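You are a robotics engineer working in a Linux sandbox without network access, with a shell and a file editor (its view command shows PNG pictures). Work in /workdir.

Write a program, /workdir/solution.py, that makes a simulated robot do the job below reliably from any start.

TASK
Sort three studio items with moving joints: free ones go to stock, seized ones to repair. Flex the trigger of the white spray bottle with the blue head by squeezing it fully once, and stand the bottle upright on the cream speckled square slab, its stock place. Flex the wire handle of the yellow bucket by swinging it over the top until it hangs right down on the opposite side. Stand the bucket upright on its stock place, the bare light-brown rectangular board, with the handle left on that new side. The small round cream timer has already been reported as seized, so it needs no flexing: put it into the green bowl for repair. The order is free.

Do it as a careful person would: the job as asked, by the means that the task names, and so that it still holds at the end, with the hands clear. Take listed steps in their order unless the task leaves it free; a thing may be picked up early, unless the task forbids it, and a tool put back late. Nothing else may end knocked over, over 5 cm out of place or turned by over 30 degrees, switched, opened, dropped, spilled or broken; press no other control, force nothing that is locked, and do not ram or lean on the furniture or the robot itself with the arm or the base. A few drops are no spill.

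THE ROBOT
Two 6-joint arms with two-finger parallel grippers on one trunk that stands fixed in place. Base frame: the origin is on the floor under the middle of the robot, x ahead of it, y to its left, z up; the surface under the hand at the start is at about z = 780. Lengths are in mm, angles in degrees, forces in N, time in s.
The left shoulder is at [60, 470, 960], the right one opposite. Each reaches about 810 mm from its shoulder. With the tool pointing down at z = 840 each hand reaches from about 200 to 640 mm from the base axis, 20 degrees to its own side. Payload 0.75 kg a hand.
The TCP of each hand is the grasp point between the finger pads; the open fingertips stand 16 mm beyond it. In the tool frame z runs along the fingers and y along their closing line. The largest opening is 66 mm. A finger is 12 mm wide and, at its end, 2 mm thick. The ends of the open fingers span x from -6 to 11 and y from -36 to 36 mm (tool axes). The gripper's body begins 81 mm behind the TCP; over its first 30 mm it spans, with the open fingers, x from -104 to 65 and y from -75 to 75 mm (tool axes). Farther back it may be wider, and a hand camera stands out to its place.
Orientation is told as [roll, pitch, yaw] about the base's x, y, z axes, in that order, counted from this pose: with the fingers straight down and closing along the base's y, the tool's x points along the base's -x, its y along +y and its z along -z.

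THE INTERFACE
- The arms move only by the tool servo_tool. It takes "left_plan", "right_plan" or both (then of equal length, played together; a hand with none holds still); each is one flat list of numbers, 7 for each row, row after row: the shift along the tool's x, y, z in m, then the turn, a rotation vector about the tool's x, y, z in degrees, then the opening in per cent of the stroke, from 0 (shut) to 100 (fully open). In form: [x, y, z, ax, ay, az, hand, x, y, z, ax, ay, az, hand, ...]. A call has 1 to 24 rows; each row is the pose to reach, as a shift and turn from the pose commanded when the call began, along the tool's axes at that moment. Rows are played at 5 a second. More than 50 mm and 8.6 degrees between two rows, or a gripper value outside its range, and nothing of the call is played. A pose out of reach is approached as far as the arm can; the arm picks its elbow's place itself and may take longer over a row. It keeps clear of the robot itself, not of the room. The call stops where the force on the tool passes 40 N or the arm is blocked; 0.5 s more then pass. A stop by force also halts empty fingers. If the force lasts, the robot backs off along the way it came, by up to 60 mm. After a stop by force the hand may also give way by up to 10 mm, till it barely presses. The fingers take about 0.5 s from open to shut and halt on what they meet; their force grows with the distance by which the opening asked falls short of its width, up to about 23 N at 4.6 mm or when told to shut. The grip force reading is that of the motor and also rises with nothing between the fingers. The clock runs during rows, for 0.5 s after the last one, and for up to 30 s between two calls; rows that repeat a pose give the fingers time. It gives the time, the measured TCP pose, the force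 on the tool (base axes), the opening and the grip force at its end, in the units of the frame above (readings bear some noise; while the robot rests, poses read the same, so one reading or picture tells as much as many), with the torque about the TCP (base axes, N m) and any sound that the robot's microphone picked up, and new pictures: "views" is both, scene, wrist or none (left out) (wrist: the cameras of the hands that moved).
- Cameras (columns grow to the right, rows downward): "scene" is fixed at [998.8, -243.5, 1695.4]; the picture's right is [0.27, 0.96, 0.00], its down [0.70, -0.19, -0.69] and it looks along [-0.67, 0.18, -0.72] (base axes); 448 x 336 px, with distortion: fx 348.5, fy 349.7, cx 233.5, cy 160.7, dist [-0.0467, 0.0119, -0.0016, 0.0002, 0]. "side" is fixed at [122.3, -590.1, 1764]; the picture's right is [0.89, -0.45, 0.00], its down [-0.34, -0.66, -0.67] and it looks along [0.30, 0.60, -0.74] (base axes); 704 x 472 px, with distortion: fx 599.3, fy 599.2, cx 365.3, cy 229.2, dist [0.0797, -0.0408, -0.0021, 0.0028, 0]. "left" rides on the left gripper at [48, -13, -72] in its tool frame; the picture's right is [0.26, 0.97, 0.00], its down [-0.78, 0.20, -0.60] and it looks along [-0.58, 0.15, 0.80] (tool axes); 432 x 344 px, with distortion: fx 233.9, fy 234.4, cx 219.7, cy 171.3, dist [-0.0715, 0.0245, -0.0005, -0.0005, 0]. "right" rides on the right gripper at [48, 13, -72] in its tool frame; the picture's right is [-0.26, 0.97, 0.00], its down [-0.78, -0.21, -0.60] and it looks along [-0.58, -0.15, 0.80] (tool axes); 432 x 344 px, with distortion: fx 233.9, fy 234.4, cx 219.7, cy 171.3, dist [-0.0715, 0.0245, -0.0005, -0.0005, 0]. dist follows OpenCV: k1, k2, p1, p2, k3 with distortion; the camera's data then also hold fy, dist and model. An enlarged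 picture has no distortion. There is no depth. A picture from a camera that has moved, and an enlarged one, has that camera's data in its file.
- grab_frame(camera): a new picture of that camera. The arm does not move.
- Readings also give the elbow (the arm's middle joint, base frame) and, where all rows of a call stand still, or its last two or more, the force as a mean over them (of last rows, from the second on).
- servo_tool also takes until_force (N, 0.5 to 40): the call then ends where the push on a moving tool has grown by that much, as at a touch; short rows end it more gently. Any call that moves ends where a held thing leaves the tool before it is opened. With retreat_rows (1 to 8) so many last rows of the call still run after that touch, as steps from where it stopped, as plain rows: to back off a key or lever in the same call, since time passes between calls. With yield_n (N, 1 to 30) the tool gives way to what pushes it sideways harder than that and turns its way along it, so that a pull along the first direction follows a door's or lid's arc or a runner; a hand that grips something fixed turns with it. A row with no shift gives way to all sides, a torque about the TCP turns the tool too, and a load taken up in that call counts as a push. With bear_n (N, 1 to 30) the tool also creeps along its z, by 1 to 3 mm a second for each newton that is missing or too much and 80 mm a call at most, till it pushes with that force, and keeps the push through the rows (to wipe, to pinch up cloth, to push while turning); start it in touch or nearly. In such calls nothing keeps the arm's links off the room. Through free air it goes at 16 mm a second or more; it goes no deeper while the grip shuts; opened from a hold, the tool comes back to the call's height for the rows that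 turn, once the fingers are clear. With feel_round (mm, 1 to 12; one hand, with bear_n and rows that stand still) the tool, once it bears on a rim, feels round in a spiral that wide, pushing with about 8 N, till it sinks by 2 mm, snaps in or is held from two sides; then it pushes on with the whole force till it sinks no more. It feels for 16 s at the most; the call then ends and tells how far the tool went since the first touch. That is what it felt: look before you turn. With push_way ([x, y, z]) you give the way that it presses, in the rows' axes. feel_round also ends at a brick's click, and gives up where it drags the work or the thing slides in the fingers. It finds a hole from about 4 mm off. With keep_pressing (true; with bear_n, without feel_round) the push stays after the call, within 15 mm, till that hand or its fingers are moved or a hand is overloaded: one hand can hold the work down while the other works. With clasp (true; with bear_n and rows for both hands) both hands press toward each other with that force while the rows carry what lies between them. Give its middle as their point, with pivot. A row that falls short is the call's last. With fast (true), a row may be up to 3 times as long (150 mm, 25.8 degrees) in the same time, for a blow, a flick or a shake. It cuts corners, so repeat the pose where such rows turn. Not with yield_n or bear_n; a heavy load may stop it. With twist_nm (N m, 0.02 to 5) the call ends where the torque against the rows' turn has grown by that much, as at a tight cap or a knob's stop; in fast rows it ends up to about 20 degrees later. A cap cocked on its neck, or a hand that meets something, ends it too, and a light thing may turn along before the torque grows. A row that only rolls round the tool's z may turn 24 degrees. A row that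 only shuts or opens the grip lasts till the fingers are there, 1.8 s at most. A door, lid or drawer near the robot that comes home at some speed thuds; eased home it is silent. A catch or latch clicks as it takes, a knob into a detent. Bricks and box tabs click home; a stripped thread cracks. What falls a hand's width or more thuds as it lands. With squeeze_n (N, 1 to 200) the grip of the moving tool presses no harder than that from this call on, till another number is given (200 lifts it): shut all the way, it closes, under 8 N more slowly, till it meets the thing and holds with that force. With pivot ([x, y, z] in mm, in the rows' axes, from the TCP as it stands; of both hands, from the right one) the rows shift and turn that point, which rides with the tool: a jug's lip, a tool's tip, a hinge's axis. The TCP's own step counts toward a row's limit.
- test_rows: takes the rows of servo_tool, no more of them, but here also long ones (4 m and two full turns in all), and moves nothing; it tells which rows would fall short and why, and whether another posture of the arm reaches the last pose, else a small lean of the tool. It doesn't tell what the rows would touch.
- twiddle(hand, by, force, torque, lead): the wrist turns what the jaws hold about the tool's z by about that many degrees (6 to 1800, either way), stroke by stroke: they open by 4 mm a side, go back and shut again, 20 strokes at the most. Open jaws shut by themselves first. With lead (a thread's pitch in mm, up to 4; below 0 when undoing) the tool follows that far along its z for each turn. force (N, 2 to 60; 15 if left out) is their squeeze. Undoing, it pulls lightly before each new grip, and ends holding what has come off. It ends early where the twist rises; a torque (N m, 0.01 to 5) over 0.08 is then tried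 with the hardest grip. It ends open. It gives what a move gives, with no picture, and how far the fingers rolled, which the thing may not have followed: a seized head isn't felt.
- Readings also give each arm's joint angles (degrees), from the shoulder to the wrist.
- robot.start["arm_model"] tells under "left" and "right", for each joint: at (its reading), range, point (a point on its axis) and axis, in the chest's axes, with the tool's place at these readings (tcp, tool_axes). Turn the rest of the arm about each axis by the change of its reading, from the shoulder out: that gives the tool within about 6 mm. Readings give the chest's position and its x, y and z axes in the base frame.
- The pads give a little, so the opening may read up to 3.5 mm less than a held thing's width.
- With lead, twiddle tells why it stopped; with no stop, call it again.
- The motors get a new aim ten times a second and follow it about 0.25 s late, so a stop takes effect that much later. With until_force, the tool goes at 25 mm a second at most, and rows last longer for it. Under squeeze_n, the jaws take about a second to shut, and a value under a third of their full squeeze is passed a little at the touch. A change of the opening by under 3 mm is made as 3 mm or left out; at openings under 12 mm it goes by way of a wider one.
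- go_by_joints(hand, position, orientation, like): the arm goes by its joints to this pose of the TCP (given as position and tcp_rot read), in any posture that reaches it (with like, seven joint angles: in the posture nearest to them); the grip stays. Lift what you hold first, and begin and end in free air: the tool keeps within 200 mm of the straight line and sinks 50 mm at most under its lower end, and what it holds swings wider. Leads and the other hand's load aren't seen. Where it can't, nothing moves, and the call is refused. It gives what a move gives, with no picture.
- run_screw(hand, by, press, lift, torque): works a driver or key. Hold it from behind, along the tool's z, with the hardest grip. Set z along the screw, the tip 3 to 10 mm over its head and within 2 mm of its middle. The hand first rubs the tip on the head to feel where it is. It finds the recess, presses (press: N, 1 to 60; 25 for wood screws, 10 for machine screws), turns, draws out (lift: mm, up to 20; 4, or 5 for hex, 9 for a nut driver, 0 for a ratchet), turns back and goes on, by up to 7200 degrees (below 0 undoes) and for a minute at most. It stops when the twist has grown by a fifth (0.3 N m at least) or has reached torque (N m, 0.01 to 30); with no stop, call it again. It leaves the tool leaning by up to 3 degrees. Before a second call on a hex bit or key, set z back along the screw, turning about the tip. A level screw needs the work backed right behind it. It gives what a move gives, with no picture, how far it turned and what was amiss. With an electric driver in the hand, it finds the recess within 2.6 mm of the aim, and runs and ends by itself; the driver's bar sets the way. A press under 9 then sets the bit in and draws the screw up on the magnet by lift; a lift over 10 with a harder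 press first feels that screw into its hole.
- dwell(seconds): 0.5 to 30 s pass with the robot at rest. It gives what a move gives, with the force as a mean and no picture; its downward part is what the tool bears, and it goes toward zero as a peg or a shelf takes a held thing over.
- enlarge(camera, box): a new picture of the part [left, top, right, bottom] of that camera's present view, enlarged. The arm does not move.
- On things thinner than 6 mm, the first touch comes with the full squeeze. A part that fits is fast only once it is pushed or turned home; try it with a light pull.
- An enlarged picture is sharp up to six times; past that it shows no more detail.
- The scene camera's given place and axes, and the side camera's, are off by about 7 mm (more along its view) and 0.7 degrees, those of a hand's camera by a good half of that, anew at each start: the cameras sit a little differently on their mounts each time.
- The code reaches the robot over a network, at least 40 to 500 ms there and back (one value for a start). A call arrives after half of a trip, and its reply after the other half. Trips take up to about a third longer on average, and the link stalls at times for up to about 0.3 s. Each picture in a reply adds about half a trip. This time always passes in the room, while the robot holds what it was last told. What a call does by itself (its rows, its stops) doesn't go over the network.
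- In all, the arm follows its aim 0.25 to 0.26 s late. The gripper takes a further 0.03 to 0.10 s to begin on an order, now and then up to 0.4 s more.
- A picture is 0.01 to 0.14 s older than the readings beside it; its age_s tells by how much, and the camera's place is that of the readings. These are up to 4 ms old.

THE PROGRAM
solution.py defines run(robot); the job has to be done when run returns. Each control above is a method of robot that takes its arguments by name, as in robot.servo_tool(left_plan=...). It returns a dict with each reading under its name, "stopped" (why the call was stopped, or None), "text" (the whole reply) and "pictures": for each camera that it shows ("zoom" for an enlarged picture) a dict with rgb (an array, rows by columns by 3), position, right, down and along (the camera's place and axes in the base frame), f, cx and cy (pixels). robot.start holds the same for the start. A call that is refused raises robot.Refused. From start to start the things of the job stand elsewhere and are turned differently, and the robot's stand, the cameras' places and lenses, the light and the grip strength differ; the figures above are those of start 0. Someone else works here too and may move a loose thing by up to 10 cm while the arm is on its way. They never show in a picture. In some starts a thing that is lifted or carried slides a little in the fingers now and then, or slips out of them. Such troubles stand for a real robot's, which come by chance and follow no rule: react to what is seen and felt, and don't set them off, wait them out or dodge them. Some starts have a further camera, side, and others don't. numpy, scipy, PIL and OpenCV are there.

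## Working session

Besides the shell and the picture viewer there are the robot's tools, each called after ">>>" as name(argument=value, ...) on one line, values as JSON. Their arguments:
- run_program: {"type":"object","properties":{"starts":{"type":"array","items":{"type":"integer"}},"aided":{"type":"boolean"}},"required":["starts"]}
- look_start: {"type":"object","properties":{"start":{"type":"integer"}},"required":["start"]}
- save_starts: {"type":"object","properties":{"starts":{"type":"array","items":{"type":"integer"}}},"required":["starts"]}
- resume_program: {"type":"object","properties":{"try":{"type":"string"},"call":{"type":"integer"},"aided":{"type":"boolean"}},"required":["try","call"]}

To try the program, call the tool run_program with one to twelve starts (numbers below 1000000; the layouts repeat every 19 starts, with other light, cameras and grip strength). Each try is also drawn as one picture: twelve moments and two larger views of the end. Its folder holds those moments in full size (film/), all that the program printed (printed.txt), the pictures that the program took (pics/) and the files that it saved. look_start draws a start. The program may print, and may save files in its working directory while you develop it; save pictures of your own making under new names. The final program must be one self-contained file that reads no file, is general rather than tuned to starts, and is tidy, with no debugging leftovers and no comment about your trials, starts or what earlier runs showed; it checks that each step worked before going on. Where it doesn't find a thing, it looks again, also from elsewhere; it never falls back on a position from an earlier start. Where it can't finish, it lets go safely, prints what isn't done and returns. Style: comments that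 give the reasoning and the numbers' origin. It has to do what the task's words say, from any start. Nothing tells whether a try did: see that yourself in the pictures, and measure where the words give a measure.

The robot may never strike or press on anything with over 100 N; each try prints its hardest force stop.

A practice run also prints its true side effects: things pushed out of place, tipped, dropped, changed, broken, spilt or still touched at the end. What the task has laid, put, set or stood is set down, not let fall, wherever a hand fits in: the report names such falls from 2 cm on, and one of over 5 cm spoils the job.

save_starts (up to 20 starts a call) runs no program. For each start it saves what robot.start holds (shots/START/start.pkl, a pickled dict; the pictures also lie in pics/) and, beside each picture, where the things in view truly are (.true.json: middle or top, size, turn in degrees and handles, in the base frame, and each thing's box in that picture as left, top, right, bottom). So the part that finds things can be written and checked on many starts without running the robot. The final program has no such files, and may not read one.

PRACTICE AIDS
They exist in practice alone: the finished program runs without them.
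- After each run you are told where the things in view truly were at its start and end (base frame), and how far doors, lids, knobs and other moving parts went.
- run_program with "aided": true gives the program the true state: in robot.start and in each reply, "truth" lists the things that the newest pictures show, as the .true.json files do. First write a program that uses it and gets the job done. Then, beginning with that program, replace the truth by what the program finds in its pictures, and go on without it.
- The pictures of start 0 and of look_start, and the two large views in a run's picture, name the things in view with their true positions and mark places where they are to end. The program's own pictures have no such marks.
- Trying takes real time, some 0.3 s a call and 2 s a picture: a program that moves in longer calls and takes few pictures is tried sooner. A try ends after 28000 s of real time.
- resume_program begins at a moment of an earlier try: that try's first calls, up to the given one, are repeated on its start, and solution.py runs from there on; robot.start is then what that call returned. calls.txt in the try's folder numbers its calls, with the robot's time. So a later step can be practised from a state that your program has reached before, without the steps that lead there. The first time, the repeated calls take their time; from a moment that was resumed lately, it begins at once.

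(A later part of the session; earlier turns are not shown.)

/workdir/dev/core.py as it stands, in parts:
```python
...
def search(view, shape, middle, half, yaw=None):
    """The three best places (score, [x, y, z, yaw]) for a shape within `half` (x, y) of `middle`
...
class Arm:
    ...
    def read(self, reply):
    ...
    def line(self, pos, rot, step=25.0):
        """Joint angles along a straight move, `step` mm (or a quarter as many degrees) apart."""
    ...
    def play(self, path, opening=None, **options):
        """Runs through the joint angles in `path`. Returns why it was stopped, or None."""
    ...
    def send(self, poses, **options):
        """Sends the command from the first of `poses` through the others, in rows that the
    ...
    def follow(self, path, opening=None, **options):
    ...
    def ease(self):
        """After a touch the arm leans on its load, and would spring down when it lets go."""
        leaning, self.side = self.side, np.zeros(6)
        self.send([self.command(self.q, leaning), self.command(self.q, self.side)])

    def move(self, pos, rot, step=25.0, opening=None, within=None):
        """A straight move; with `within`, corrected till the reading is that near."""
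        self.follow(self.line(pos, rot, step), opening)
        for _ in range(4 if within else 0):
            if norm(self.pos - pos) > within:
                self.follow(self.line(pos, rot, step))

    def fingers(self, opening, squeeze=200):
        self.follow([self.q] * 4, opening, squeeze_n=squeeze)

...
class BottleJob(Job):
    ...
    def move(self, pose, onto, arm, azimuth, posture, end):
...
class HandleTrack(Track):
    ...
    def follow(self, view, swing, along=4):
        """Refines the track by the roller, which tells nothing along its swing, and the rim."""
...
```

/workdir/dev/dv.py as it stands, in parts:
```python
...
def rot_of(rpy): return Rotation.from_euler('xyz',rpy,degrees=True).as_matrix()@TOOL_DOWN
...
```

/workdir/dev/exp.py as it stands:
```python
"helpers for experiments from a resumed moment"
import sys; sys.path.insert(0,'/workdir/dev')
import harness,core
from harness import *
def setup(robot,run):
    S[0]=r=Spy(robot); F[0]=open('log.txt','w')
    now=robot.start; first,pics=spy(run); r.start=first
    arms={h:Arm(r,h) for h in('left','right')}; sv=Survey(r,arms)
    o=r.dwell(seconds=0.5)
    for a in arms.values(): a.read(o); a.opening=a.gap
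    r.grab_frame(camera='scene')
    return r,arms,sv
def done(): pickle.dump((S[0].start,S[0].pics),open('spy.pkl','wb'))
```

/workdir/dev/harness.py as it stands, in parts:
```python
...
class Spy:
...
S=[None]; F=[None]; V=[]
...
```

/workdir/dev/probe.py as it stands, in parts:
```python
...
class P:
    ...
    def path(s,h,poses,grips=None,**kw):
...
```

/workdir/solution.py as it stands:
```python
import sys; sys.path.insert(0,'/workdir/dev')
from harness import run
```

```bash
cd /workdir/dev; ls ../runs/058_start352/pics | grep -c true; cat > x1.py <<'E'
import sys; sys.path.insert(0,'/workdir/dev')
from exp import *
def run(robot):
    r,arms,sv=setup(robot,'058_start352'); a=arms['left']
    def show(tag):
        for cam in ('left','side'):
            o=r.grab_frame(camera=cam)
            th={t['name']:t for t in o['truth']}
            print(tag,cam,a.pos,a.gap,a.force,[(n[:4],th[n]['centre'],th[n]['yaw'],th[n].get('tilt')) for n in('water sprayer','kiln shelf') if n in th])
    show('before')
    a.opening=0
    a.fingers(44); show('open')
    r.dwell(seconds=2); show('later')
    done()
E
cp x1.py ../solution.py
```

```text
0
```

>>> resume_program(try="058_start352", call=122, aided=true)

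```text
start 352: the program ran to its end; ended at 159 s after 11 calls; force stops 0; side effects: mister is still touched; picture: runs/059_start352/film.png
truly, at the start (base frame, mm): kitchen timer middle [373.0, 285.0, 797.0], turned 162.0 degrees; scrap bowl middle [339.0, 500.0, 806.0], turned -101.0 degrees; reclaim bucket handle middle [297.0, -240.0, 1018.0], turned to 93.0 degrees (shut 93.0, open -93.0); trigger of the water sprayer middle [520.0, 92.0, 939.0], turned to -0.0 degrees (shut 0.0, open 22.0); water sprayer middle [520.0, 63.0, 882.0], turned -90.0 degrees; kiln shelf middle [527.0, 269.0, 785.0], turned 94.0 degrees; reclaim bucket middle [430.0, -240.0, 912.0], turned -90.0 degrees; spare board middle [350.0, 20.0, 783.0], turned -90.0 degrees; dial middle [373.0, 285.0, 828.0], turned to 0.0 degrees (shut 0.0, open 355.0); pat of clay middle [553.0, -496.0, 800.0], turned -2.0 degrees; pat of clay middle [553.0, -400.0, 800.0], turned -90.0 degrees
truly, at the end (base frame, mm): kitchen timer middle [337.0, 500.0, 804.0], turned -161.0 degrees; scrap bowl middle [338.0, 500.0, 806.0], turned -101.0 degrees; reclaim bucket handle middle [297.0, -240.0, 1018.0], turned to 93.0 degrees (shut 93.0, open -93.0); trigger of the water sprayer middle [522.0, 322.0, 951.0], turned to -0.0 degrees (shut 0.0, open 22.0); water sprayer middle [521.0, 294.0, 893.0], turned -92.0 degrees; kiln shelf middle [531.0, 272.0, 785.0], turned 94.0 degrees; reclaim bucket middle [430.0, -240.0, 912.0], turned -90.0 degrees; spare board middle [350.0, 20.0, 783.0], turned -90.0 degrees; paper pattern middle [670.0, 290.0, 781.0], its own corners [[541.0, 327.0, 780.0], [618.0, 169.0, 780.0], [789.0, 252.0, 786.0], [727.0, 380.0, 787.0]], 100%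 lying open; clay scrap middle [629.0, 425.0, 783.0], turned -90.0 degrees; sgraffito tool middle [723.0, 174.0, 794.0], turned -80.0 degrees; clay scrap middle [658.0, 445.0, 792.0], turned -87.0 degrees; pencil middle [722.0, 201.0, 784.0], turned -33.0 degrees; clay scrap middle [697.0, 408.0, 783.0], turned -90.0 degrees; clay scrap middle [670.0, 447.0, 783.0], turned -90.0 degrees; steel stylus middle [767.0, 289.0, 782.0], turned -77.0 degrees
truly, parts that move: reclaim bucket handle turns from 93 (shut) to -93 (open) degrees: 93 at the start, 93 to 93 on the way, 93 at the end; trigger of the water sprayer turns from 0 (shut) to 22 (open) degrees: -0 at the start, -0 to 22 on the way, -0 at the end; dial turns from 0 (shut) to 355 (open) degrees: 0 at the start, 0 to 0 on the way, 0 at the end
before left [521.6 256.9 934.5] 28.7 [ 3.  -3.6 -8. ] [('wate', [528.0, 282.0, 892.0], -92.0, 1), ('kiln', [527.0, 269.0, 785.0], 94.0, 0)]
before side [521.6 256.9 934.5] 28.7 [ 3.  -3.6 -8. ] [('wate', [528.0, 282.0, 892.0], -92.0, 1), ('kiln', [527.0, 269.0, 785.0], 94.0, 0)]
open left [521.5 258.7 934.8] 43.8 [ 3.3 -3.5 -6.7] [('wate', [521.0, 294.0, 893.0], -92.0, 2), ('kiln', [531.0, 272.0, 785.0], 94.0, 0)]
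open side [521.5 258.7 934.8] 43.8 [ 3.3 -3.5 -6.7] [('wate', [521.0, 294.0, 893.0], -92.0, 2), ('kiln', [531.0, 272.0, 785.0], 94.0, 0)]
later left [521.5 258.7 934.8] 43.8 [ 3.3 -3.5 -6.7] [('wate', [521.0, 294.0, 893.0], -92.0, 2), ('kiln', [531.0, 272.0, 785.0], 94.0, 0)]
later side [521.5 258.7 934.8] 43.8 [ 3.3 -3.5 -6.7] [('wate', [521.0, 294.0, 893.0], -92.0, 2), ('kiln', [531.0, 272.0, 785.0], 94.0, 0)]
```

```bash
cd /workdir/dev; cat > x1.py <<'E'
import sys; sys.path.insert(0,'/workdir/dev')
from exp import *
def run(robot):
    r,arms,sv=setup(robot,'058_start352'); a=arms['left']
    def show(tag):
        o=r.grab_frame(camera='left')
        th={t['name']:t for t in o['truth']}
        print(tag,a.pos,a.gap,a.grip,a.force,[(n[:4],th[n]['centre'],th[n]['yaw'],th[n].get('tilt')) for n in('water sprayer','kiln shelf') if n in th])
    show('before')
    a.opening=0
    a.fingers(0,squeeze=10); show('10N')
    a.fingers(0,squeeze=3); show('3N')
    for g in (32,35.5,39.5,44):
        a.fingers(g,squeeze=3); show(g)
    done()
E
cp x1.py ../solution.py
```

```text
(no output)
```

>>> resume_program(try="058_start352", call=122, aided=true)

```text
start 352: the program ran to its end; ended at 166 s after 21 calls; force stops 0; side effects: none; picture: runs/060_start352/film.png
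truly, at the start (base frame, mm): kitchen timer middle [373.0, 285.0, 797.0], turned 162.0 degrees; scrap bowl middle [339.0, 500.0, 806.0], turned -101.0 degrees; reclaim bucket handle middle [297.0, -240.0, 1018.0], turned to 93.0 degrees (shut 93.0, open -93.0); trigger of the water sprayer middle [520.0, 92.0, 939.0], turned to -0.0 degrees (shut 0.0, open 22.0); water sprayer middle [520.0, 63.0, 882.0], turned -90.0 degrees; kiln shelf middle [527.0, 269.0, 785.0], turned 94.0 degrees; reclaim bucket middle [430.0, -240.0, 912.0], turned -90.0 degrees; spare board middle [350.0, 20.0, 783.0], turned -90.0 degrees; dial middle [373.0, 285.0, 828.0], turned to 0.0 degrees (shut 0.0, open 355.0); pat of clay middle [553.0, -496.0, 800.0], turned -2.0 degrees; pat of clay middle [553.0, -400.0, 800.0], turned -90.0 degrees
truly, at the end (base frame, mm): kitchen timer middle [337.0, 500.0, 804.0], turned -161.0 degrees; scrap bowl middle [338.0, 500.0, 806.0], turned -101.0 degrees; reclaim bucket handle middle [297.0, -240.0, 1018.0], turned to 93.0 degrees (shut 93.0, open -93.0); trigger of the water sprayer middle [535.0, 313.0, 949.0], turned to -0.0 degrees (shut 0.0, open 22.0); water sprayer middle [528.0, 284.0, 892.0], turned -104.0 degrees; kiln shelf middle [528.0, 269.0, 785.0], turned 94.0 degrees; reclaim bucket middle [430.0, -240.0, 912.0], turned -90.0 degrees; spare board middle [350.0, 20.0, 783.0], turned -90.0 degrees; paper pattern middle [670.0, 290.0, 781.0], its own corners [[541.0, 327.0, 780.0], [618.0, 169.0, 780.0], [789.0, 252.0, 786.0], [727.0, 380.0, 787.0]], 100% lying open; clay scrap middle [629.0, 425.0, 783.0], turned -90.0 degrees; sgraffito tool middle [723.0, 174.0, 794.0], turned -80.0 degrees; clay scrap middle [658.0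, 445.0, 792.0], turned -87.0 degrees; pencil middle [722.0, 201.0, 784.0], turned -33.0 degrees; clay scrap middle [697.0, 408.0, 783.0], turned -90.0 degrees; clay scrap middle [670.0, 447.0, 783.0], turned -90.0 degrees; steel stylus middle [767.0, 289.0, 782.0], turned -77.0 degrees
truly, parts that move: reclaim bucket handle turns from 93 (shut) to -93 (open) degrees: 93 at the start, 93 to 93 on the way, 93 at the end; trigger of the water sprayer turns from 0 (shut) to 22 (open) degrees: -0 at the start, -0 to -0 on the way, -0 at the end; dial turns from 0 (shut) to 355 (open) degrees: 0 at the start, 0 to 0 on the way, 0 at the end
before [521.6 256.9 934.5] 28.7 30.1 [ 3.  -3.6 -8. ] [('wate', [528.0, 282.0, 892.0], -92.0, 1), ('kiln', [527.0, 269.0, 785.0], 94.0, 0)]
10N [521.  257.6 934.7] 29.2 10.6 [ 0.9 -0.5 -8.4] [('wate', [528.0, 283.0, 892.0], -91.0, 1), ('kiln', [527.0, 269.0, 785.0], 94.0, 0)]
3N [521.  257.7 934.7] 29.5 3.6 [ 2.7 -4.1 -7.4] [('wate', [528.0, 283.0, 892.0], -91.0, 1), ('kiln', [527.0, 269.0, 785.0], 94.0, 0)]
32 [522.  258.8 935.5] 32.8 0.1 [ 4.3 -5.  -5.9] [('wate', [529.0, 287.0, 893.0], -104.0, 2), ('kiln', [527.0, 269.0, 785.0], 94.0, 0)]
35.5 [522.1 259.6 934.9] 35.9 0.5 [ 3.3 -1.1 -7.1] [('wate', [529.0, 289.0, 893.0], -103.0, 1), ('kiln', [527.0, 269.0, 785.0], 94.0, 0)]
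39.5 [522.1 259.  936.1] 39.9 0.1 [ 3.7 -2.8 -5.3] [('wate', [528.0, 284.0, 892.0], -104.0, 0), ('kiln', [528.0, 269.0, 785.0], 94.0, 0)]
44 [521.8 259.1 936. ] 43.9 0.1 [ 3.1  0.1 -7. ] [('wate', [528.0, 284.0, 892.0], -104.0, 0), ('kiln', [528.0, 269.0, 785.0], 94.0, 0)]
```

```bash
cd /workdir/dev; cat > x1.py <<'E'
import sys; sys.path.insert(0,'/workdir/dev')
from exp import *
def run(robot):
    r,arms,sv=setup(robot,'058_start352'); a=arms['left']
    def show(tag):
        o=r.grab_frame(camera='left')
        th={t['name']:t for t in o['truth']}
        print(tag,a.pos,a.gap,a.grip,a.force,[(n[:4],th[n]['centre'],th[n]['yaw'],th[n].get('tilt')) for n in('water sprayer','kiln shelf') if n in th])
    a.opening=0
    a.fingers(0,squeeze=3); show('3N')
    a.fingers(44); show('44')
    # again, several times, with different releases
    for mode in ('plain','soft','plain','soft','lifted','plain'):
        a.fingers(0); a.move(a.pos+15*UP,a.rot,8); lvl=a.pos[2]-15
        a.follow(a.line(a.pos-8*UP,a.rot,6)); a.play(a.line(np.r_[a.pos[:2],lvl-40],a.rot,3),until_force=6); a.ease(); show('down')
        if mode=='soft': a.fingers(0,squeeze=3)
        if mode=='lifted': a.move(a.pos+2*UP,a.rot,8)
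        a.fingers(44); show(mode)
    done()
E
cp x1.py ../solution.py
```

```text
(no output)
```

>>> resume_program(try="058_start352", call=122, aided=true)

```text
start 352: the program ran to its end; ended at 225 s after 73 calls; force stops 0; side effects: mister trigger is still touched; picture: runs/061_start352/film.png
truly, at the start (base frame, mm): kitchen timer middle [373.0, 285.0, 797.0], turned 162.0 degrees; scrap bowl middle [339.0, 500.0, 806.0], turned -101.0 degrees; reclaim bucket handle middle [297.0, -240.0, 1018.0], turned to 93.0 degrees (shut 93.0, open -93.0); trigger of the water sprayer middle [520.0, 92.0, 939.0], turned to -0.0 degrees (shut 0.0, open 22.0); water sprayer middle [520.0, 63.0, 882.0], turned -90.0 degrees; kiln shelf middle [527.0, 269.0, 785.0], turned 94.0 degrees; reclaim bucket middle [430.0, -240.0, 912.0], turned -90.0 degrees; spare board middle [350.0, 20.0, 783.0], turned -90.0 degrees; dial middle [373.0, 285.0, 828.0], turned to 0.0 degrees (shut 0.0, open 355.0); pat of clay middle [553.0, -496.0, 800.0], turned -2.0 degrees; pat of clay middle [553.0, -400.0, 800.0], turned -90.0 degrees
truly, at the end (base frame, mm): kitchen timer middle [337.0, 500.0, 804.0], turned -161.0 degrees; scrap bowl middle [338.0, 500.0, 806.0], turned -101.0 degrees; reclaim bucket handle middle [297.0, -240.0, 1018.0], turned to 93.0 degrees (shut 93.0, open -93.0); trigger of the water sprayer middle [516.0, 310.0, 949.0], turned to -0.0 degrees (shut 0.0, open 22.0); water sprayer middle [509.0, 279.0, 893.0], turned -103.0 degrees; kiln shelf middle [528.0, 268.0, 785.0], turned 93.0 degrees; reclaim bucket middle [430.0, -240.0, 912.0], turned -90.0 degrees; spare board middle [350.0, 20.0, 783.0], turned -90.0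 degrees; paper pattern middle [670.0, 290.0, 781.0], its own corners [[541.0, 327.0, 780.0], [618.0, 169.0, 780.0], [789.0, 252.0, 786.0], [727.0, 380.0, 787.0]], 100% lying open; clay scrap middle [629.0, 425.0, 783.0], turned -90.0 degrees; clay scrap middle [658.0, 445.0, 792.0], turned -87.0 degrees; sgraffito tool middle [723.0, 174.0, 794.0], turned -80.0 degrees; pencil middle [722.0, 201.0, 784.0], turned -33.0 degrees; clay scrap middle [697.0, 408.0, 783.0], turned -90.0 degrees; clay scrap middle [670.0, 447.0, 783.0], turned -90.0 degrees; clay scrap middle [698.0, 451.0, 790.0], turned -90.0 degrees
truly, parts that move: reclaim bucket handle turns from 93 (shut) to -93 (open) degrees: 93 at the start, 93 to 93 on the way, 93 at the end; trigger of the water sprayer turns from 0 (shut) to 22 (open) degrees: -0 at the start, -0 to -0 on the way, -0 at the end; dial turns from 0 (shut) to 355 (open) degrees: 0 at the start, 0 to 0 on the way, 0 at the end
3N [521.  257.8 934.6] 29.4 5.4 [ 3.7 -4.7 -7.7] [('wate', [528.0, 283.0, 892.0], -91.0, 1), ('kiln', [527.0, 269.0, 785.0], 94.0, 0)]
44 [521.8 258.2 936.1] 44.5 0.0 [ 3.1 -1.9 -5.7] [('wate', [514.0, 286.0, 892.0], -113.0, 0), ('kiln', [528.0, 268.0, 785.0], 93.0, 0)]
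down [522.7 257.3 947.8] 25.6 30.3 [ 0.1  0.3 -6.1] [('wate', [513.0, 278.0, 893.0], -104.0, 5), ('kiln', [528.0, 268.0, 785.0], 93.0, 0)]
plain [522.4 256.9 947.1] 43.6 0.2 [ 1.3  0.  -6.6] [('wate', [514.0, 276.0, 893.0], -104.0, 4), ('kiln', [528.0, 268.0, 785.0], 93.0, 0)]
down [521.2 257.3 947.3] 25.7 29.8 [ 7.2 -5.8 -8.8] [('wate', [513.0, 278.0, 893.0], -104.0, 5), ('kiln', [528.0, 268.0, 785.0], 93.0, 0)]
soft [520.5 257.2 946.8] 44.2 0.0 [ 7.4 -5.4 -9.7] [('wate', [514.0, 276.0, 893.0], -104.0, 4), ('kiln', [528.0, 268.0, 785.0], 93.0, 0)]
down [519.5 256.5 947.2] 26.3 29.9 [ 7.6 -6.4 -8.9] [('wate', [513.0, 277.0, 893.0], -104.0, 5), ('kiln', [528.0, 268.0, 785.0], 93.0, 0)]
plain [519.4 258.3 946.4] 44.2 0.0 [ 7.4 -7.4 -9.1] [('wate', [513.0, 276.0, 893.0], -103.0, 4), ('kiln', [528.0, 268.0, 785.0], 93.0, 0)]
down [518.1 260.7 946.7] 26.7 29.8 [11.1 -5.9 -9. ] [('wate', [511.0, 281.0, 893.0], -103.0, 5), ('kiln', [528.0, 268.0, 785.0], 93.0, 0)]
soft [517.1 260.3 947.1] 43.7 0.0 [ 7.5 -6.4 -9.7] [('wate', [511.0, 280.0, 893.0], -104.0, 2), ('kiln', [528.0, 268.0, 785.0], 93.0, 0)]
down [515.6 260.8 947.6] 26.8 29.9 [ 4.3 -3.3 -7.3] [('wate', [510.0, 283.0, 893.0], -104.0, 4), ('kiln', [528.0, 268.0, 785.0], 93.0, 0)]
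lifted [515.1 260.9 950.5] 43.7 0.1 [ 10.2  -6.6 -11. ] [('wate', [510.0, 280.0, 893.0], -104.0, 2), ('kiln', [528.0, 268.0, 785.0], 93.0, 0)]
down [513.3 260.3 950.8] 27.4 29.7 [ 3.6 -2.5 -9.5] [('wate', [509.0, 282.0, 893.0], -103.0, 4), ('kiln', [528.0, 268.0, 785.0], 93.0, 0)]
plain [512.6 260.3 950.5] 44.3 0.1 [ 3.3 -3.8 -7. ] [('wate', [509.0, 279.0, 893.0], -103.0, 3), ('kiln', [528.0, 268.0, 785.0], 93.0, 0)]
```

```bash
cd /workdir/dev; cat > t_rel.py <<'E'
import glob,re,numpy as np
np.set_printoptions(precision=0,suppress=True,linewidth=170)
for d in sorted(glob.glob('../runs/0[3-5]*')):
    try: L=open(d+'/log.txt').read().split('\n')
    except: continue
    b=None; state=0; what=None; slid=0
    for i,l in enumerate(L):
        m=re.search(r"picked \('(\w+)'",l)
        if m: what=m[1]
        m=re.search(r'TRUE bottle \[(.*?)\]',l)
        if m: b=np.array(m[1].split(),float)
        if 'TRUE slab' in l and state: slab=True
        if 'set_down level' in l and what=='bottle': state=1; slab=False; sd=l; stop=L[i-1][-0:]; row=re.search(r'row (\d+)',L[i-1])
        elif state==1 and ' fingers ' in l: b0=b; state=2; fl=l
        elif state==2 and 'TRUE' not in l: b1=b; state=3
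        elif state==3 and ('sight' in l or 'confirm' in l):
            state=0
            if b0 is not None:
                p0=np.array(re.search(r' p \[(.*?)\]',sd)[1].split(),float); p1=np.array(re.search(r' p \[(.*?)\]',fl)[1].split(),float)
                print(d[8:],'tilt0',b0[4],'z',b0[2],'rel',b1-b0,'end',b-b0,'slab' if slab else '','grip',re.search(r'grip ([\d.]+)',sd)[1],'dp',(p1-p0).round(1).tolist(),'row',row and row[1])
E
python3 t_rel.py
```

```text
035_start305 tilt0 2.0 z 890.0 rel [ 1.  3. -1.  0. -2.] end [ 1.  3. -1.  0. -2.]  grip 32.3 dp [-0.1, -0.2, -0.2] row 12
035_start305 tilt0 2.0 z 893.0 rel [ 2. -4. -1.  0. -2.] end [ 2. -4. -1.  0. -2.]  grip 32.4 dp [0.0, -0.2, -0.7] row 14
035_start307 tilt0 1.0 z 893.0 rel [ 2.  0. -1.  0. -1.] end [ 2.  0. -1.  0. -1.]  grip 33.0 dp [-0.4, 0.0, -1.8] row 10
035_start312 tilt0 1.0 z 892.0 rel [ 2.  1.  0.  0. -1.] end [ 2.  1.  0.  0. -1.]  grip 23.1 dp [0.3, -0.3, -2.7] row 12
035_start313 tilt0 1.0 z 892.0 rel [ 2. -1.  0.  0. -1.] end [ 2. -1.  0.  0. -1.]  grip 23.4 dp [-0.1, -0.1, -2.1] row 11
035_start314 tilt0 5.0 z 894.0 rel [171.  46. -84.  18.  93.] end [171.  46. -84.  18.  93.] slab grip 20.1 dp [-0.1, -0.7, -0.2] row 12
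035_start317 tilt0 2.0 z 893.0 rel [ 0. -3. -1.  0. -2.] end [ 0. -3. -1.  0. -2.]  grip 23.0 dp [-0.2, 0.2, -0.4] row 9
035_start318 tilt0 0.0 z 892.0 rel [0. 0. 0. 0. 0.] end [0. 0. 0. 0. 0.]  grip 25.0 dp [-0.2, 0.3, -2.1] row 11
035_start319 tilt0 1.0 z 892.0 rel [0. 0. 0. 0. 0.] end [0. 0. 0. 0. 0.]  grip 32.7 dp [-0.1, 0.1, -0.3] row 11
035_start320 tilt0 1.0 z 892.0 rel [-1. -2.  0.  0. -1.] end [-1. -2.  0.  0. -1.]  grip 33.0 dp [0.5, 1.8, -3.1] row 10
035_start321 tilt0 0.0 z 892.0 rel [0. 0. 0. 0. 0.] end [0. 0. 0. 0. 0.]  grip 32.9 dp [0.3, -0.1, -0.4] row 10
035_start322 tilt0 0.0 z 892.0 rel [0. 0. 0. 0. 0.] end [0. 0. 0. 0. 0.]  grip 33.1 dp [-0.6, 0.1, -2.3] row 9
043_start305 tilt0 1.0 z 889.0 rel [ 0. -3.  0.  0. -1.] end [ 0. -3.  0.  0. -1.]  grip 32.5 dp [-0.2, 0.1, 0.0] row 8
043_start305 tilt0 1.0 z 892.0 rel [ 2. -2.  0.  0. -1.] end [ 2. -2.  0.  0. -1.]  grip 32.7 dp [0.1, 0.1, 0.5] row 11
043_start307 tilt0 1.0 z 893.0 rel [ 2.  0. -1.  0. -1.] end [ 2.  0. -1.  0. -1.]  grip 33.2 dp [0.4, -1.8, 0.6] row 9
043_start314 tilt0 2.0 z 893.0 rel [ -8.  -6.  -1. -36.  -2.] end [ -8.  -6.  -1. -36.  -2.] slab grip 19.8 dp [-0.1, 0.2, 3.2] row 8
043_start316 tilt0 2.0 z 893.0 rel [ 4.  0. -1.  0. -2.] end [ 4.  0. -1.  0. -2.]  grip 23.5 dp [0.0, 0.1, 0.2] row 7
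043_start318 tilt0 1.0 z 892.0 rel [0. 0. 0. 0. 0.] end [0. 0. 0. 0. 0.]  grip 25.0 dp [-0.1, 0.0, -0.5] row 8
043_start320 tilt0 0.0 z 892.0 rel [0. 0. 0. 0. 0.] end [0. 0. 0. 0. 0.]  grip 32.8 dp [0.1, 0.0, 0.4] row 8
047_start323 tilt0 1.0 z 892.0 rel [-1. -2.  0.  0. -1.] end [-1. -2.  0.  0. -1.]  grip 20.0 dp [-0.1, 1.8, -0.8] row 7
047_start324 tilt0 1.0 z 890.0 rel [ 0.  2. -1.  0. -1.] end [ 0.  2. -1.  0. -1.]  grip 29.0 dp [0.4, 0.2, 1.0] row 9
047_start324 tilt0 1.0 z 893.0 rel [ 2. -1. -1.  0. -1.] end [ 2. -1. -1.  0. -1.]  grip 29.1 dp [-0.1, 0.1, -0.4] row 12
047_start325 tilt0 1.0 z 892.0 rel [0. 0. 0. 0. 0.] end [0. 0. 0. 0. 0.]  grip 33.0 dp [0.1, 0.0, -1.1] row 9
047_start326 tilt0 2.0 z 893.0 rel [ 4.  0. -1. -6. -2.] end [ 4.  0. -1. -6. -2.] slab grip 33.1 dp [0.7, -0.2, 4.5] row 9
047_start327 tilt0 1.0 z 892.0 rel [-2. -2.  0. -1. -1.] end [-2. -2.  0. -1. -1.]  grip 33.2 dp [-0.2, -0.2, 0.2] row 7
047_start328 tilt0 1.0 z 892.0 rel [ 2. -1.  0.  0. -1.] end [ 2. -1.  0.  0. -1.]  grip 33.1 dp [-0.3, 0.4, -1.2] row 9
047_start330 tilt0 1.0 z 890.0 rel [ 2. -1. -1.  0. -1.] end [ 2. -1. -1.  0. -1.]  grip 32.3 dp [-0.1, -0.1, 1.7] row 7
047_start330 tilt0 2.0 z 893.0 rel [ 4. -1. -1.  0. -2.] end [ 4. -1. -1.  0. -2.]  grip 31.9 dp [0.2, -0.4, 1.7] row 11
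056_start328 tilt0 1.0 z 892.0 rel [0. 0. 0. 0. 0.] end [0. 0. 0. 0. 0.]  grip 33.5 dp [-0.1, -1.0, 0.3] row 8
056_start329 tilt0 0.0 z 892.0 rel [0. 0. 0. 0. 0.] end [0. 0. 0. 0. 0.]  grip 32.3 dp [-0.1, 0.1, -0.1] row 8
056_start331 tilt0 1.0 z 892.0 rel [0. 0. 0. 0. 0.] end [0. 0. 0. 0. 0.]  grip 33.6 dp [-0.1, -0.7, -0.5] row 9
056_start332 tilt0 4.0 z 893.0 rel [ 7. -2. -1.  0. -4.] end [ 7. -2. -1.  0. -4.]  grip 22.8 dp [-0.2, 0.1, 0.1] row 9
056_start333 tilt0 2.0 z 893.0 rel [ 2. -2. -1.  0. -2.] end [ 2. -2. -1.  0. -2.]  grip 27.9 dp [0.0, 0.0, 0.6] row 9
056_start334 tilt0 2.0 z 893.0 rel [ 4.  1. -1.  0. -2.] end [ 4.  1. -1.  0. -2.]  grip 28.2 dp [-0.4, 0.1, -1.8] row 7
056_start335 tilt0 3.0 z 893.0 rel [ 6. -1. -1.  0. -3.] end [ 6. -1. -1.  0. -3.]  grip 30.1 dp [0.5, -0.4, 0.8] row 8
056_start336 tilt0 0.0 z 892.0 rel [0. 0. 0. 0. 0.] end [0. 0. 0. 0. 0.]  grip 31.0 dp [0.1, -0.2, 0.0] row 10
057_start337 tilt0 1.0 z 892.0 rel [10.  8.  0. -7. -1.] end [10.  8.  0. -7. -1.]  grip 33.1 dp [0.6, 0.9, 2.4] row 8
057_start338 tilt0 1.0 z 892.0 rel [0. 0. 0. 0. 0.] end [0. 0. 0. 0. 0.]  grip 27.2 dp [-0.2, 0.1, -0.1] row 8
057_start339 tilt0 1.0 z 892.0 rel [0. 0. 0. 0. 0.] end [0. 0. 0. 0. 0.]  grip 33.2 dp [-0.1, 0.0, -0.3] row 6
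057_start340 tilt0 1.0 z 896.0 rel [ 1. -1. -4.  0. -1.] end [ 1. -1. -4.  0. -1.]  grip 32.9 dp [0.0, 0.5, 0.9] row 4
057_start341 tilt0 5.0 z 896.0 rel [ 9.  3. -4.  0. -5.] end [ 9.  3. -4.  0. -5.]  grip 27.9 dp [0.1, -0.1, 2.2] row 3
057_start342 tilt0 0.0 z 892.0 rel [0. 0. 0. 0. 0.] end [0. 0. 0. 0. 0.]  grip 24.5 dp [0.0, 0.6, -1.5] row 7
057_start343 tilt0 1.0 z 889.0 rel [0. 0. 0. 0. 0.] end [0. 0. 0. 0. 0.]  grip 29.2 dp [0.1, -0.8, -0.3] row 8
057_start343 tilt0 1.0 z 892.0 rel [ 2. -1.  0.  0. -1.] end [ 2. -1.  0.  0. -1.]  grip 29.2 dp [-0.1, 1.9, -1.1] row 12
057_start344 tilt0 1.0 z 892.0 rel [0. 0. 0. 0. 0.] end [0. 0. 0. 0. 0.]  grip 33.4 dp [0.1, -0.1, 0.2] row 8
058_start345 tilt0 1.0 z 892.0 rel [0. 0. 0. 0. 0.] end [0. 0. 0. 0. 0.]  grip 32.9 dp [-0.5, 0.0, -0.5] row 7
058_start346 tilt0 2.0 z 893.0 rel [-4.  1. -1. -5. -2.] end [-4.  1. -1. -5. -2.]  grip 25.3 dp [0.2, 0.6, -0.1] row 8
058_start347 tilt0 1.0 z 892.0 rel [ 2.  0.  0.  0. -1.] end [ 2.  0.  0.  0. -1.]  grip 33.1 dp [-0.1, 0.6, -0.5] row 9
058_start348 tilt0 1.0 z 892.0 rel [ 2.  0.  0.  0. -1.] end [ 2.  0.  0.  0. -1.]  grip 19.9 dp [-0.1, 0.1, -0.1] row 7
058_start349 tilt0 1.0 z 894.0 rel [ 3. -3. -5. -1. -1.] end [ 3. -3. -5. -1. -1.]  grip 31.1 dp [-0.1, 1.1, 1.9] row 3
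058_start349 tilt0 2.0 z 893.0 rel [ 3. -1. -1.  0. -2.] end [ 3. -1. -1.  0. -2.]  grip 31.2 dp [0.0, 0.1, 0.4] row 12
058_start350 tilt0 0.0 z 892.0 rel [0. 0. 0. 0. 0.] end [0. 0. 0. 0. 0.]  grip 23.2 dp [0.0, -0.2, 0.2] row 9
058_start351 tilt0 0.0 z 892.0 rel [0. 0. 0. 0. 0.] end [0. 0. 0. 0. 0.]  grip 32.3 dp [0.0, 0.1, 0.1] row 9
058_start352 tilt0 1.0 z 892.0 rel [-2. 11.  2.  0.  2.] end [-6. 19.  0.  9. -1.] slab grip 30.3 dp [0.0, 1.7, 0.7] row 8
058_start353 tilt0 2.0 z 893.0 rel [ 4.  0. -1.  0. -2.] end [ 4.  0. -1.  0. -2.]  grip 25.6 dp [-0.3, 0.3, -0.1] row 8
058_start354 tilt0 2.0 z 893.0 rel [ 3.  0. -1.  0. -2.] end [ 3.  0. -1.  0. -2.]  grip 31.8 dp [0.4, -0.2, 0.3] row 8
058_start355 tilt0 1.0 z 892.0 rel [-2. -1.  0.  0. -1.] end [-2. -1.  0.  0. -1.]  grip 33.5 dp [-0.1, -0.1, 0.6] row 7
```

```bash
cd /workdir/dev; cat > x1.py <<'E'
import sys; sys.path.insert(0,'/workdir/dev')
from exp import *
def run(robot):
    r,arms,sv=setup(robot,'058_start352'); a=arms['left']
    def show(tag):
        o=r.grab_frame(camera='left')
        th={t['name']:t for t in o['truth']}
        print(tag,a.pos,a.gap,a.grip,a.force,[(n[:4],th[n]['centre'],th[n]['yaw'],th[n].get('tilt')) for n in('water sprayer','kiln shelf') if n in th])
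        return th
    a.opening=0
    th=show('start'); print(th['kiln shelf'],th['water sprayer'])
    for k in range(5):
        a.send([(a.pos,a.rot),(a.pos+2*UP,a.rot)]); show('up')
    a.fingers(44); show('44')
    done()
E
cp x1.py ../solution.py
```

```text
(no output)
```

>>> resume_program(try="058_start352", call=122, aided=true)

```text
start 352: the program ran to its end; ended at 162 s after 16 calls; force stops 0; side effects: none; picture: runs/062_start352/film.png
truly, at the start (base frame, mm): kitchen timer middle [373.0, 285.0, 797.0], turned 162.0 degrees; scrap bowl middle [339.0, 500.0, 806.0], turned -101.0 degrees; reclaim bucket handle middle [297.0, -240.0, 1018.0], turned to 93.0 degrees (shut 93.0, open -93.0); trigger of the water sprayer middle [520.0, 92.0, 939.0], turned to -0.0 degrees (shut 0.0, open 22.0); water sprayer middle [520.0, 63.0, 882.0], turned -90.0 degrees; kiln shelf middle [527.0, 269.0, 785.0], turned 94.0 degrees; reclaim bucket middle [430.0, -240.0, 912.0], turned -90.0 degrees; spare board middle [350.0, 20.0, 783.0], turned -90.0 degrees; dial middle [373.0, 285.0, 828.0], turned to 0.0 degrees (shut 0.0, open 355.0); pat of clay middle [553.0, -496.0, 800.0], turned -2.0 degrees; pat of clay middle [553.0, -400.0, 800.0], turned -90.0 degrees
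truly, at the end (base frame, mm): kitchen timer middle [337.0, 500.0, 804.0], turned -161.0 degrees; scrap bowl middle [338.0, 500.0, 806.0], turned -101.0 degrees; reclaim bucket handle middle [297.0, -240.0, 1018.0], turned to 93.0 degrees (shut 93.0, open -93.0); trigger of the water sprayer middle [528.0, 313.0, 949.0], turned to -0.0 degrees (shut 0.0, open 22.0); water sprayer middle [527.0, 283.0, 892.0], turned -92.0 degrees; kiln shelf middle [527.0, 269.0, 785.0], turned 94.0 degrees; reclaim bucket middle [430.0, -240.0, 912.0], turned -90.0 degrees; spare board middle [350.0, 20.0, 783.0], turned -90.0 degrees; paper pattern middle [670.0, 290.0, 781.0], its own corners [[541.0, 327.0, 780.0], [618.0, 169.0, 780.0], [789.0, 252.0, 786.0], [727.0, 380.0, 787.0]], 100% lying open; clay scrap middle [629.0, 425.0, 783.0], turned -90.0 degrees; sgraffito tool middle [723.0, 174.0, 794.0], turned -80.0 degrees; clay scrap middle [658.0, 445.0, 792.0], turned -87.0 degrees; pencil middle [722.0, 201.0, 784.0], turned -33.0 degrees; clay scrap middle [697.0, 408.0, 783.0], turned -90.0 degrees; clay scrap middle [670.0, 447.0, 783.0], turned -90.0 degrees; steel stylus middle [767.0, 289.0, 782.0], turned -77.0 degrees
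truly, parts that move: reclaim bucket handle turns from 93 (shut) to -93 (open) degrees: 93 at the start, 93 to 93 on the way, 93 at the end; trigger of the water sprayer turns from 0 (shut) to 22 (open) degrees: -0 at the start, -0 to -0 on the way, -0 at the end; dial turns from 0 (shut) to 355 (open) degrees: 0 at the start, 0 to 0 on the way, 0 at the end
start [521.6 256.9 934.5] 28.7 30.1 [ 3.  -3.6 -8. ] [('wate', [528.0, 282.0, 892.0], -92.0, 1), ('kiln', [527.0, 269.0, 785.0], 94.0, 0)]
{'name': 'kiln shelf', 'centre': [527.0, 269.0, 785.0], 'size': [180.0, 180.0, 10.0], 'yaw': 94.0, 'tilt': 0, 'foot_top_z': [780.0, 790.0]} {'name': 'water sprayer', 'centre': [528.0, 282.0, 892.0], 'size': [94.0, 68.0, 204.0], 'yaw': -92.0, 'tilt': 1, 'foot_top_z': [790.0, 995.0]}
up [521.6 257.  934.5] 28.7 29.7 [  7.   -5.9 -10.2] [('wate', [528.0, 282.0, 892.0], -92.0, 1), ('kiln', [527.0, 269.0, 785.0], 94.0, 0)]
up [521.5 257.  934.4] 28.7 29.8 [  5.5  -5.  -11.8] [('wate', [528.0, 282.0, 892.0], -92.0, 0), ('kiln', [527.0, 269.0, 785.0], 94.0, 0)]
up [521.4 257.1 934.3] 28.7 30.0 [  6.6  -5.3 -12.1] [('wate', [528.0, 283.0, 892.0], -92.0, 0), ('kiln', [527.0, 269.0, 785.0], 94.0, 0)]
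up [521.3 257.3 934.2] 28.7 29.8 [  6.3  -5.5 -15. ] [('wate', [527.0, 283.0, 892.0], -92.0, 0), ('kiln', [527.0, 269.0, 785.0], 94.0, 0)]
up [521.2 257.7 934.3] 28.7 30.2 [  6.   -6.7 -15.9] [('wate', [527.0, 283.0, 892.0], -92.0, 0), ('kiln', [527.0, 269.0, 785.0], 94.0, 0)]
44 [521.4 259.3 937.9] 43.7 0.1 [  5.3  -3.1 -10.2] [('wate', [527.0, 283.0, 892.0], -92.0, 0), ('kiln', [527.0, 269.0, 785.0], 94.0, 0)]
```

```bash
cd /workdir/dev; for r in 043_start314 035_start314 047_start326 057_start337; do echo $r; grep -A4 "set_down level 9" ../runs/$r/log.txt | cut -c1-150 | tail -5; done; cat > x1.py <<'E'
import sys; sys.path.insert(0,'/workdir/dev')
from exp import *
def run(robot):
    r=Spy(robot); S[0]=r; F[0]=open('log.txt','w')
    def show(tag):
        o=r.grab_frame(camera='left'); q=r.last
        th={t['name']:t for t in o['truth']}
        print(tag,q['left_position'],q['left_finger_gap'],q['left_wrist_force'],[(n[:4],th[n]['centre'],th[n]['yaw'],th[n].get('tilt')) for n in('water sprayer','kiln shelf') if n in th])
    o=r.dwell(seconds=0.5); rot=rot_of(o['left_tcp_rot']); show('start')
    up=[float(v) for v in UP@rot/1000]
    r.servo_tool(left_plan=sum(([k*u for u in up]+[0,0,0,0] for k in (3,6,9,10,10)),[]),views='none'); show('up')
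    r.servo_tool(left_plan=[0,0,0,0,0,0,66.7]*5,views='none'); show('open')
E
cp x1.py ../solution.py
```

```text
043_start314
155 178s set_down level 936.9 p [522.7 254.3 935.7] q [ 39.  25. 123.  45. -60. -26.] gap 27.8 grip 19.8 F [ 7.3 -6.9 -8.8]
156 178s   TRUE bottle [524. 280. 893. -89.   2.]
157 180s fingers left (44.0,) {} p [522.6 254.5 938.9] q [ 39.  24. 123.  45. -60. -26.] gap 43.8 grip 0.0 F [ 4.5 -3.4 -6.1]
158 180s   TRUE slab [535. 265. 785.  91.   0.]
158 180s   TRUE bottle [ 516.  274.  892. -125.    0.]
035_start314
194 250s set_down level 942.9 p [518.4 252.9 942.7] q [ 38.  21. 125.  42. -54. -25.] gap 28.6 grip 20.1 F [ 0.3 -0.5 -3.4]
195 250s   TRUE bottle [524. 276. 894. -95.   5.]
196 252s fingers left (44.0,) {} p [518.3 252.2 942.5] q [ 38.  21. 125.  42. -54. -25.] gap 43.6 grip 0.0 F [-0.3 -0.6 -2.3]
197 252s   TRUE slab [527. 272. 785.  93.   0.]
197 252s   TRUE bottle [695. 322. 810. -77.  98.]
047_start326
161 170s set_down level 936.5 p [543.6 317.2 931.6] q [  33.   27.  122. -130.   65.  156.] gap 28.6 grip 33.1 F [ 8.5 -4.  -8.5]
162 170s   TRUE bottle [550. 347. 893. -78.   2.]
163 172s fingers left (44.0,) {} p [544.3 317.  936.1] q [  33.   26.  122. -131.   65.  156.] gap 44.5 grip 0.1 F [ 5.2 -3.  -4.2]
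164 172s   TRUE slab [555. 333. 785. -97.   0.]
164 172s   TRUE bottle [554. 347. 892. -84.   0.]
057_start337
123 162s set_down level 926.4 p [558.7 272.3 927.3] q [ 32.  27. 120.  37. -55. -20.] gap 28.2 grip 33.1 F [ 3.  -2.2 -7.7]
124 162s   TRUE bottle [557. 275. 892. -95.   1.]
125 164s fingers left (44.0,) {} p [559.3 273.2 929.7] q [ 32.  27. 119.  37. -55. -20.] gap 44.3 grip 0.3 F [-0.6  0.9  1.8]
126 164s   TRUE bottle [ 567.  283.  892. -102.    0.]
129 178s travel left p [ 297.9  470.3 1159.2] q [ -0. -20.  91.   0. 109.  -0.] gap 44.3 grip 0.0 F [ 1.  -0.2 -2. ]
```

>>> resume_program(try="035_start314", call=195, aided=true)

```text
start 314: the program ran to its end; ended at 256 s after 6 calls; force stops 0; side effects: mister tipped; mister was dropped, not set down; picture: runs/063_start314/film.png
truly, at the start (base frame, mm): kitchen timer middle [373.0, 285.0, 797.0], turned 162.0 degrees; scrap bowl middle [339.0, 500.0, 806.0], turned -101.0 degrees; reclaim bucket handle middle [297.0, -240.0, 1018.0], turned to 93.0 degrees (shut 93.0, open -93.0); trigger of the water sprayer middle [520.0, 92.0, 939.0], turned to -0.0 degrees (shut 0.0, open 22.0); water sprayer middle [520.0, 63.0, 882.0], turned -90.0 degrees; kiln shelf middle [527.0, 269.0, 785.0], turned 94.0 degrees; reclaim bucket middle [430.0, -240.0, 912.0], turned -90.0 degrees; spare board middle [350.0, 20.0, 783.0], turned -90.0 degrees; dial middle [373.0, 285.0, 828.0], turned to 0.0 degrees (shut 0.0, open 355.0); pat of clay middle [553.0, -496.0, 800.0], turned -2.0 degrees; pat of clay middle [553.0, -400.0, 800.0], turned -90.0 degrees
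truly, at the end (base frame, mm): kitchen timer middle [339.0, 504.0, 804.0], turned -163.0 degrees; scrap bowl middle [339.0, 500.0, 806.0], turned -101.0 degrees; reclaim bucket handle middle [297.0, -240.0, 1018.0], turned to 93.0 degrees (shut 93.0, open -93.0); trigger of the water sprayer middle [749.0, 277.0, 801.0], turned to -0.0 degrees (shut 0.0, open 22.0); water sprayer middle [689.0, 257.0, 812.0], turned -99.0 degrees; kiln shelf middle [522.0, 267.0, 785.0], turned 96.0 degrees; reclaim bucket middle [430.0, -240.0, 912.0], turned -90.0 degrees; spare board middle [350.0, 20.0, 783.0], turned -90.0 degrees; paper pattern middle [689.0, 296.0, 782.0], its own corners [[561.0, 334.0, 780.0], [636.0, 176.0, 780.0], [808.0, 257.0, 785.0], [747.0, 385.0, 789.0]], 100% lying open; clay scrap middle [629.0, 425.0, 783.0], turned -90.0 degrees; clay scrap middle [658.0, 445.0, 792.0], turned -87.0 degrees; pencil middle [723.0, 194.0, 784.0], turned -60.0 degrees; sgraffito tool middle [738.0, 175.0, 793.0], turned -80.0 degrees; clay scrap middle [697.0, 408.0, 783.0], turned -91.0 degrees; clay scrap middle [730.0, 432.0, 789.0], turned -89.0 degrees; clay scrap middle [766.0, 354.0, 782.0], turned -90.0 degrees
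truly, parts that move: reclaim bucket handle turns from 93 (shut) to -93 (open) degrees: 93 at the start, 93 to 93 on the way, 93 at the end; trigger of the water sprayer turns from 0 (shut) to 22 (open) degrees: -0 at the start, -0 to 22 on the way, -0 at the end; dial turns from 0 (shut) to 355 (open) degrees: 0 at the start, 0 to 0 on the way, 0 at the end
start [518.5, 252.6, 942.8] 28.6 [0.0, -0.3, -3.7] [('wate', [524.0, 276.0, 894.0], -95.0, 5), ('kiln', [527.0, 269.0, 785.0], 94.0, 0)]
up [517.8, 252.9, 942.7] 28.5 [3.0, -3.3, -10.3] [('wate', [524.0, 276.0, 894.0], -95.0, 6), ('kiln', [527.0, 269.0, 785.0], 94.0, 0)]
open [517.8, 252.9, 943.1] 43.5 [5.3, -3.0, -9.1] [('wate', [689.0, 257.0, 812.0], -99.0, 100), ('kiln', [522.0, 267.0, 785.0], 96.0, 0)]
```

>>> resume_program(try="043_start314", call=156, aided=true)

```text
start 314: the program ran to its end; ended at 183 s after 6 calls; force stops 0; side effects: none; picture: runs/064_start314/film.png
truly, at the start (base frame, mm): kitchen timer middle [373.0, 285.0, 797.0], turned 162.0 degrees; scrap bowl middle [339.0, 500.0, 806.0], turned -101.0 degrees; reclaim bucket handle middle [297.0, -240.0, 1018.0], turned to 93.0 degrees (shut 93.0, open -93.0); trigger of the water sprayer middle [520.0, 92.0, 939.0], turned to -0.0 degrees (shut 0.0, open 22.0); water sprayer middle [520.0, 63.0, 882.0], turned -90.0 degrees; kiln shelf middle [527.0, 269.0, 785.0], turned 94.0 degrees; reclaim bucket middle [430.0, -240.0, 912.0], turned -90.0 degrees; spare board middle [350.0, 20.0, 783.0], turned -90.0 degrees; dial middle [373.0, 285.0, 828.0], turned to 0.0 degrees (shut 0.0, open 355.0); pat of clay middle [553.0, -496.0, 800.0], turned -2.0 degrees; pat of clay middle [553.0, -400.0, 800.0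], turned -90.0 degrees
truly, at the end (base frame, mm): kitchen timer middle [336.0, 501.0, 804.0], turned -163.0 degrees; scrap bowl middle [339.0, 500.0, 806.0], turned -101.0 degrees; reclaim bucket handle middle [297.0, -240.0, 1018.0], turned to 93.0 degrees (shut 93.0, open -93.0); trigger of the water sprayer middle [522.0, 311.0, 949.0], turned to -0.0 degrees (shut 0.0, open 22.0); water sprayer middle [523.0, 282.0, 892.0], turned -89.0 degrees; kiln shelf middle [527.0, 269.0, 785.0], turned 94.0 degrees; reclaim bucket middle [430.0, -240.0, 912.0], turned -90.0 degrees; spare board middle [350.0, 20.0, 783.0], turned -90.0 degrees; paper pattern middle [670.0, 290.0, 781.0], its own corners [[541.0, 327.0, 780.0], [618.0, 169.0, 780.0], [789.0, 252.0, 786.0], [727.0, 380.0, 787.0]], 100% lying open; clay scrap middle [629.0, 425.0, 783.0], turned -90.0 degrees; sgraffito tool middle [723.0, 174.0, 794.0], turned -80.0 degrees; pencil middle [722.0, 201.0, 784.0], turned -33.0 degrees; clay scrap middle [658.0, 445.0, 792.0], turned -87.0 degrees; clay scrap middle [697.0, 408.0, 783.0], turned -90.0 degrees; clay scrap middle [730.0, 432.0, 789.0], turned -89.0 degrees; clay scrap middle [766.0, 354.0, 782.0], turned -90.0 degrees
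truly, parts that move: reclaim bucket handle turns from 93 (shut) to -93 (open) degrees: 93 at the start, 93 to 93 on the way, 93 at the end; trigger of the water sprayer turns from 0 (shut) to 22 (open) degrees: -0 at the start, -0 to 22 on the way, -0 at the end; dial turns from 0 (shut) to 355 (open) degrees: 0 at the start, 0 to 0 on the way, 0 at the end
start [522.5, 254.5, 935.7] 27.8 [5.4, -5.4, -8.9] [('wate', [524.0, 280.0, 893.0], -89.0, 2), ('kiln', [527.0, 269.0, 785.0], 94.0, 0)]
up [521.8, 255.2, 935.4] 27.8 [4.5, -2.3, -14.6] [('wate', [522.0, 281.0, 892.0], -89.0, 1), ('kiln', [527.0, 269.0, 785.0], 94.0, 0)]
open [522.3, 254.3, 939.5] 43.8 [5.8, -4.0, -9.9] [('wate', [523.0, 282.0, 892.0], -89.0, 0), ('kiln', [527.0, 269.0, 785.0], 94.0, 0)]
```

>>> resume_program(try="047_start326", call=162, aided=true)

```text
start 326: the program ran to its end; ended at 176 s after 6 calls; force stops 0; side effects: none; picture: runs/065_start326/film.png
truly, at the start (base frame, mm): kitchen timer middle [402.0, 219.0, 797.0], turned 73.0 degrees; scrap bowl middle [354.0, 460.0, 806.0], turned 117.0 degrees; reclaim bucket handle middle [347.0, -240.0, 1018.0], turned to 93.0 degrees (shut 93.0, open -93.0); trigger of the water sprayer middle [570.0, 92.0, 939.0], turned to -0.0 degrees (shut 0.0, open 22.0); water sprayer middle [570.0, 63.0, 882.0], turned -90.0 degrees; kiln shelf middle [553.0, 335.0, 785.0], turned -97.0 degrees; reclaim bucket middle [480.0, -240.0, 912.0], turned -90.0 degrees; spare board middle [400.0, 20.0, 783.0], turned -90.0 degrees; dial middle [402.0, 219.0, 828.0], turned to 0.0 degrees (shut 0.0, open 355.0)
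truly, at the end (base frame, mm): kitchen timer middle [354.0, 463.0, 804.0], turned 107.0 degrees; scrap bowl middle [354.0, 460.0, 806.0], turned 117.0 degrees; reclaim bucket handle middle [347.0, -240.0, 1018.0], turned to 93.0 degrees (shut 93.0, open -93.0); trigger of the water sprayer middle [544.0, 377.0, 949.0], turned to -0.0 degrees (shut 0.0, open 22.0); water sprayer middle [549.0, 348.0, 892.0], turned -79.0 degrees; kiln shelf middle [553.0, 335.0, 785.0], turned -97.0 degrees; reclaim bucket middle [480.0, -240.0, 912.0], turned -90.0 degrees; spare board middle [400.0, 20.0, 783.0], turned -90.0 degrees; clay scrap middle [679.0, 425.0, 783.0], turned -90.0 degrees; paper pattern middle [720.0, 290.0, 781.0], its own corners [[591.0, 327.0, 780.0], [668.0, 169.0, 780.0], [839.0, 252.0, 786.0], [777.0, 380.0, 787.0]], 100% lying open; clay scrap middle [708.0, 445.0, 792.0], turned -87.0 degrees; dial middle [354.0, 463.0, 835.0], turned to 0.0 degrees (shut 0.0, open 355.0); clay scrap middle [747.0, 408.0, 783.0], turned -90.0 degrees; clay scrap middle [748.0, 451.0, 790.0], turned -90.0 degrees; clay scrap middle [748.0, 447.0, 783.0], turned -90.0 degrees; clay scrap middle [780.0, 432.0, 789.0], turned -89.0 degrees
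truly, parts that move: reclaim bucket handle turns from 93 (shut) to -93 (open) degrees: 93 at the start, 93 to 93 on the way, 93 at the end; trigger of the water sprayer turns from 0 (shut) to 22 (open) degrees: -0 at the start, -0 to 22 on the way, -0 at the end; dial turns from 0 (shut) to 355 (open) degrees: 0 at the start, 0 to 0 on the way, 0 at the end
start [543.6, 317.2, 931.7] 28.6 [7.5, -4.3, -9.0] [('wate', [550.0, 347.0, 893.0], -78.0, 2), ('kiln', [553.0, 335.0, 785.0], -97.0, 0)]
up [542.4, 317.0, 933.4] 28.6 [9.0, -7.4, -15.2] [('wate', [548.0, 347.0, 894.0], -79.0, 1), ('kiln', [553.0, 335.0, 785.0], -97.0, 0)]
open [542.3, 317.3, 938.7] 44.5 [6.2, -3.1, -9.5] [('wate', [549.0, 348.0, 892.0], -79.0, 0), ('kiln', [553.0, 335.0, 785.0], -97.0, 0)]
```

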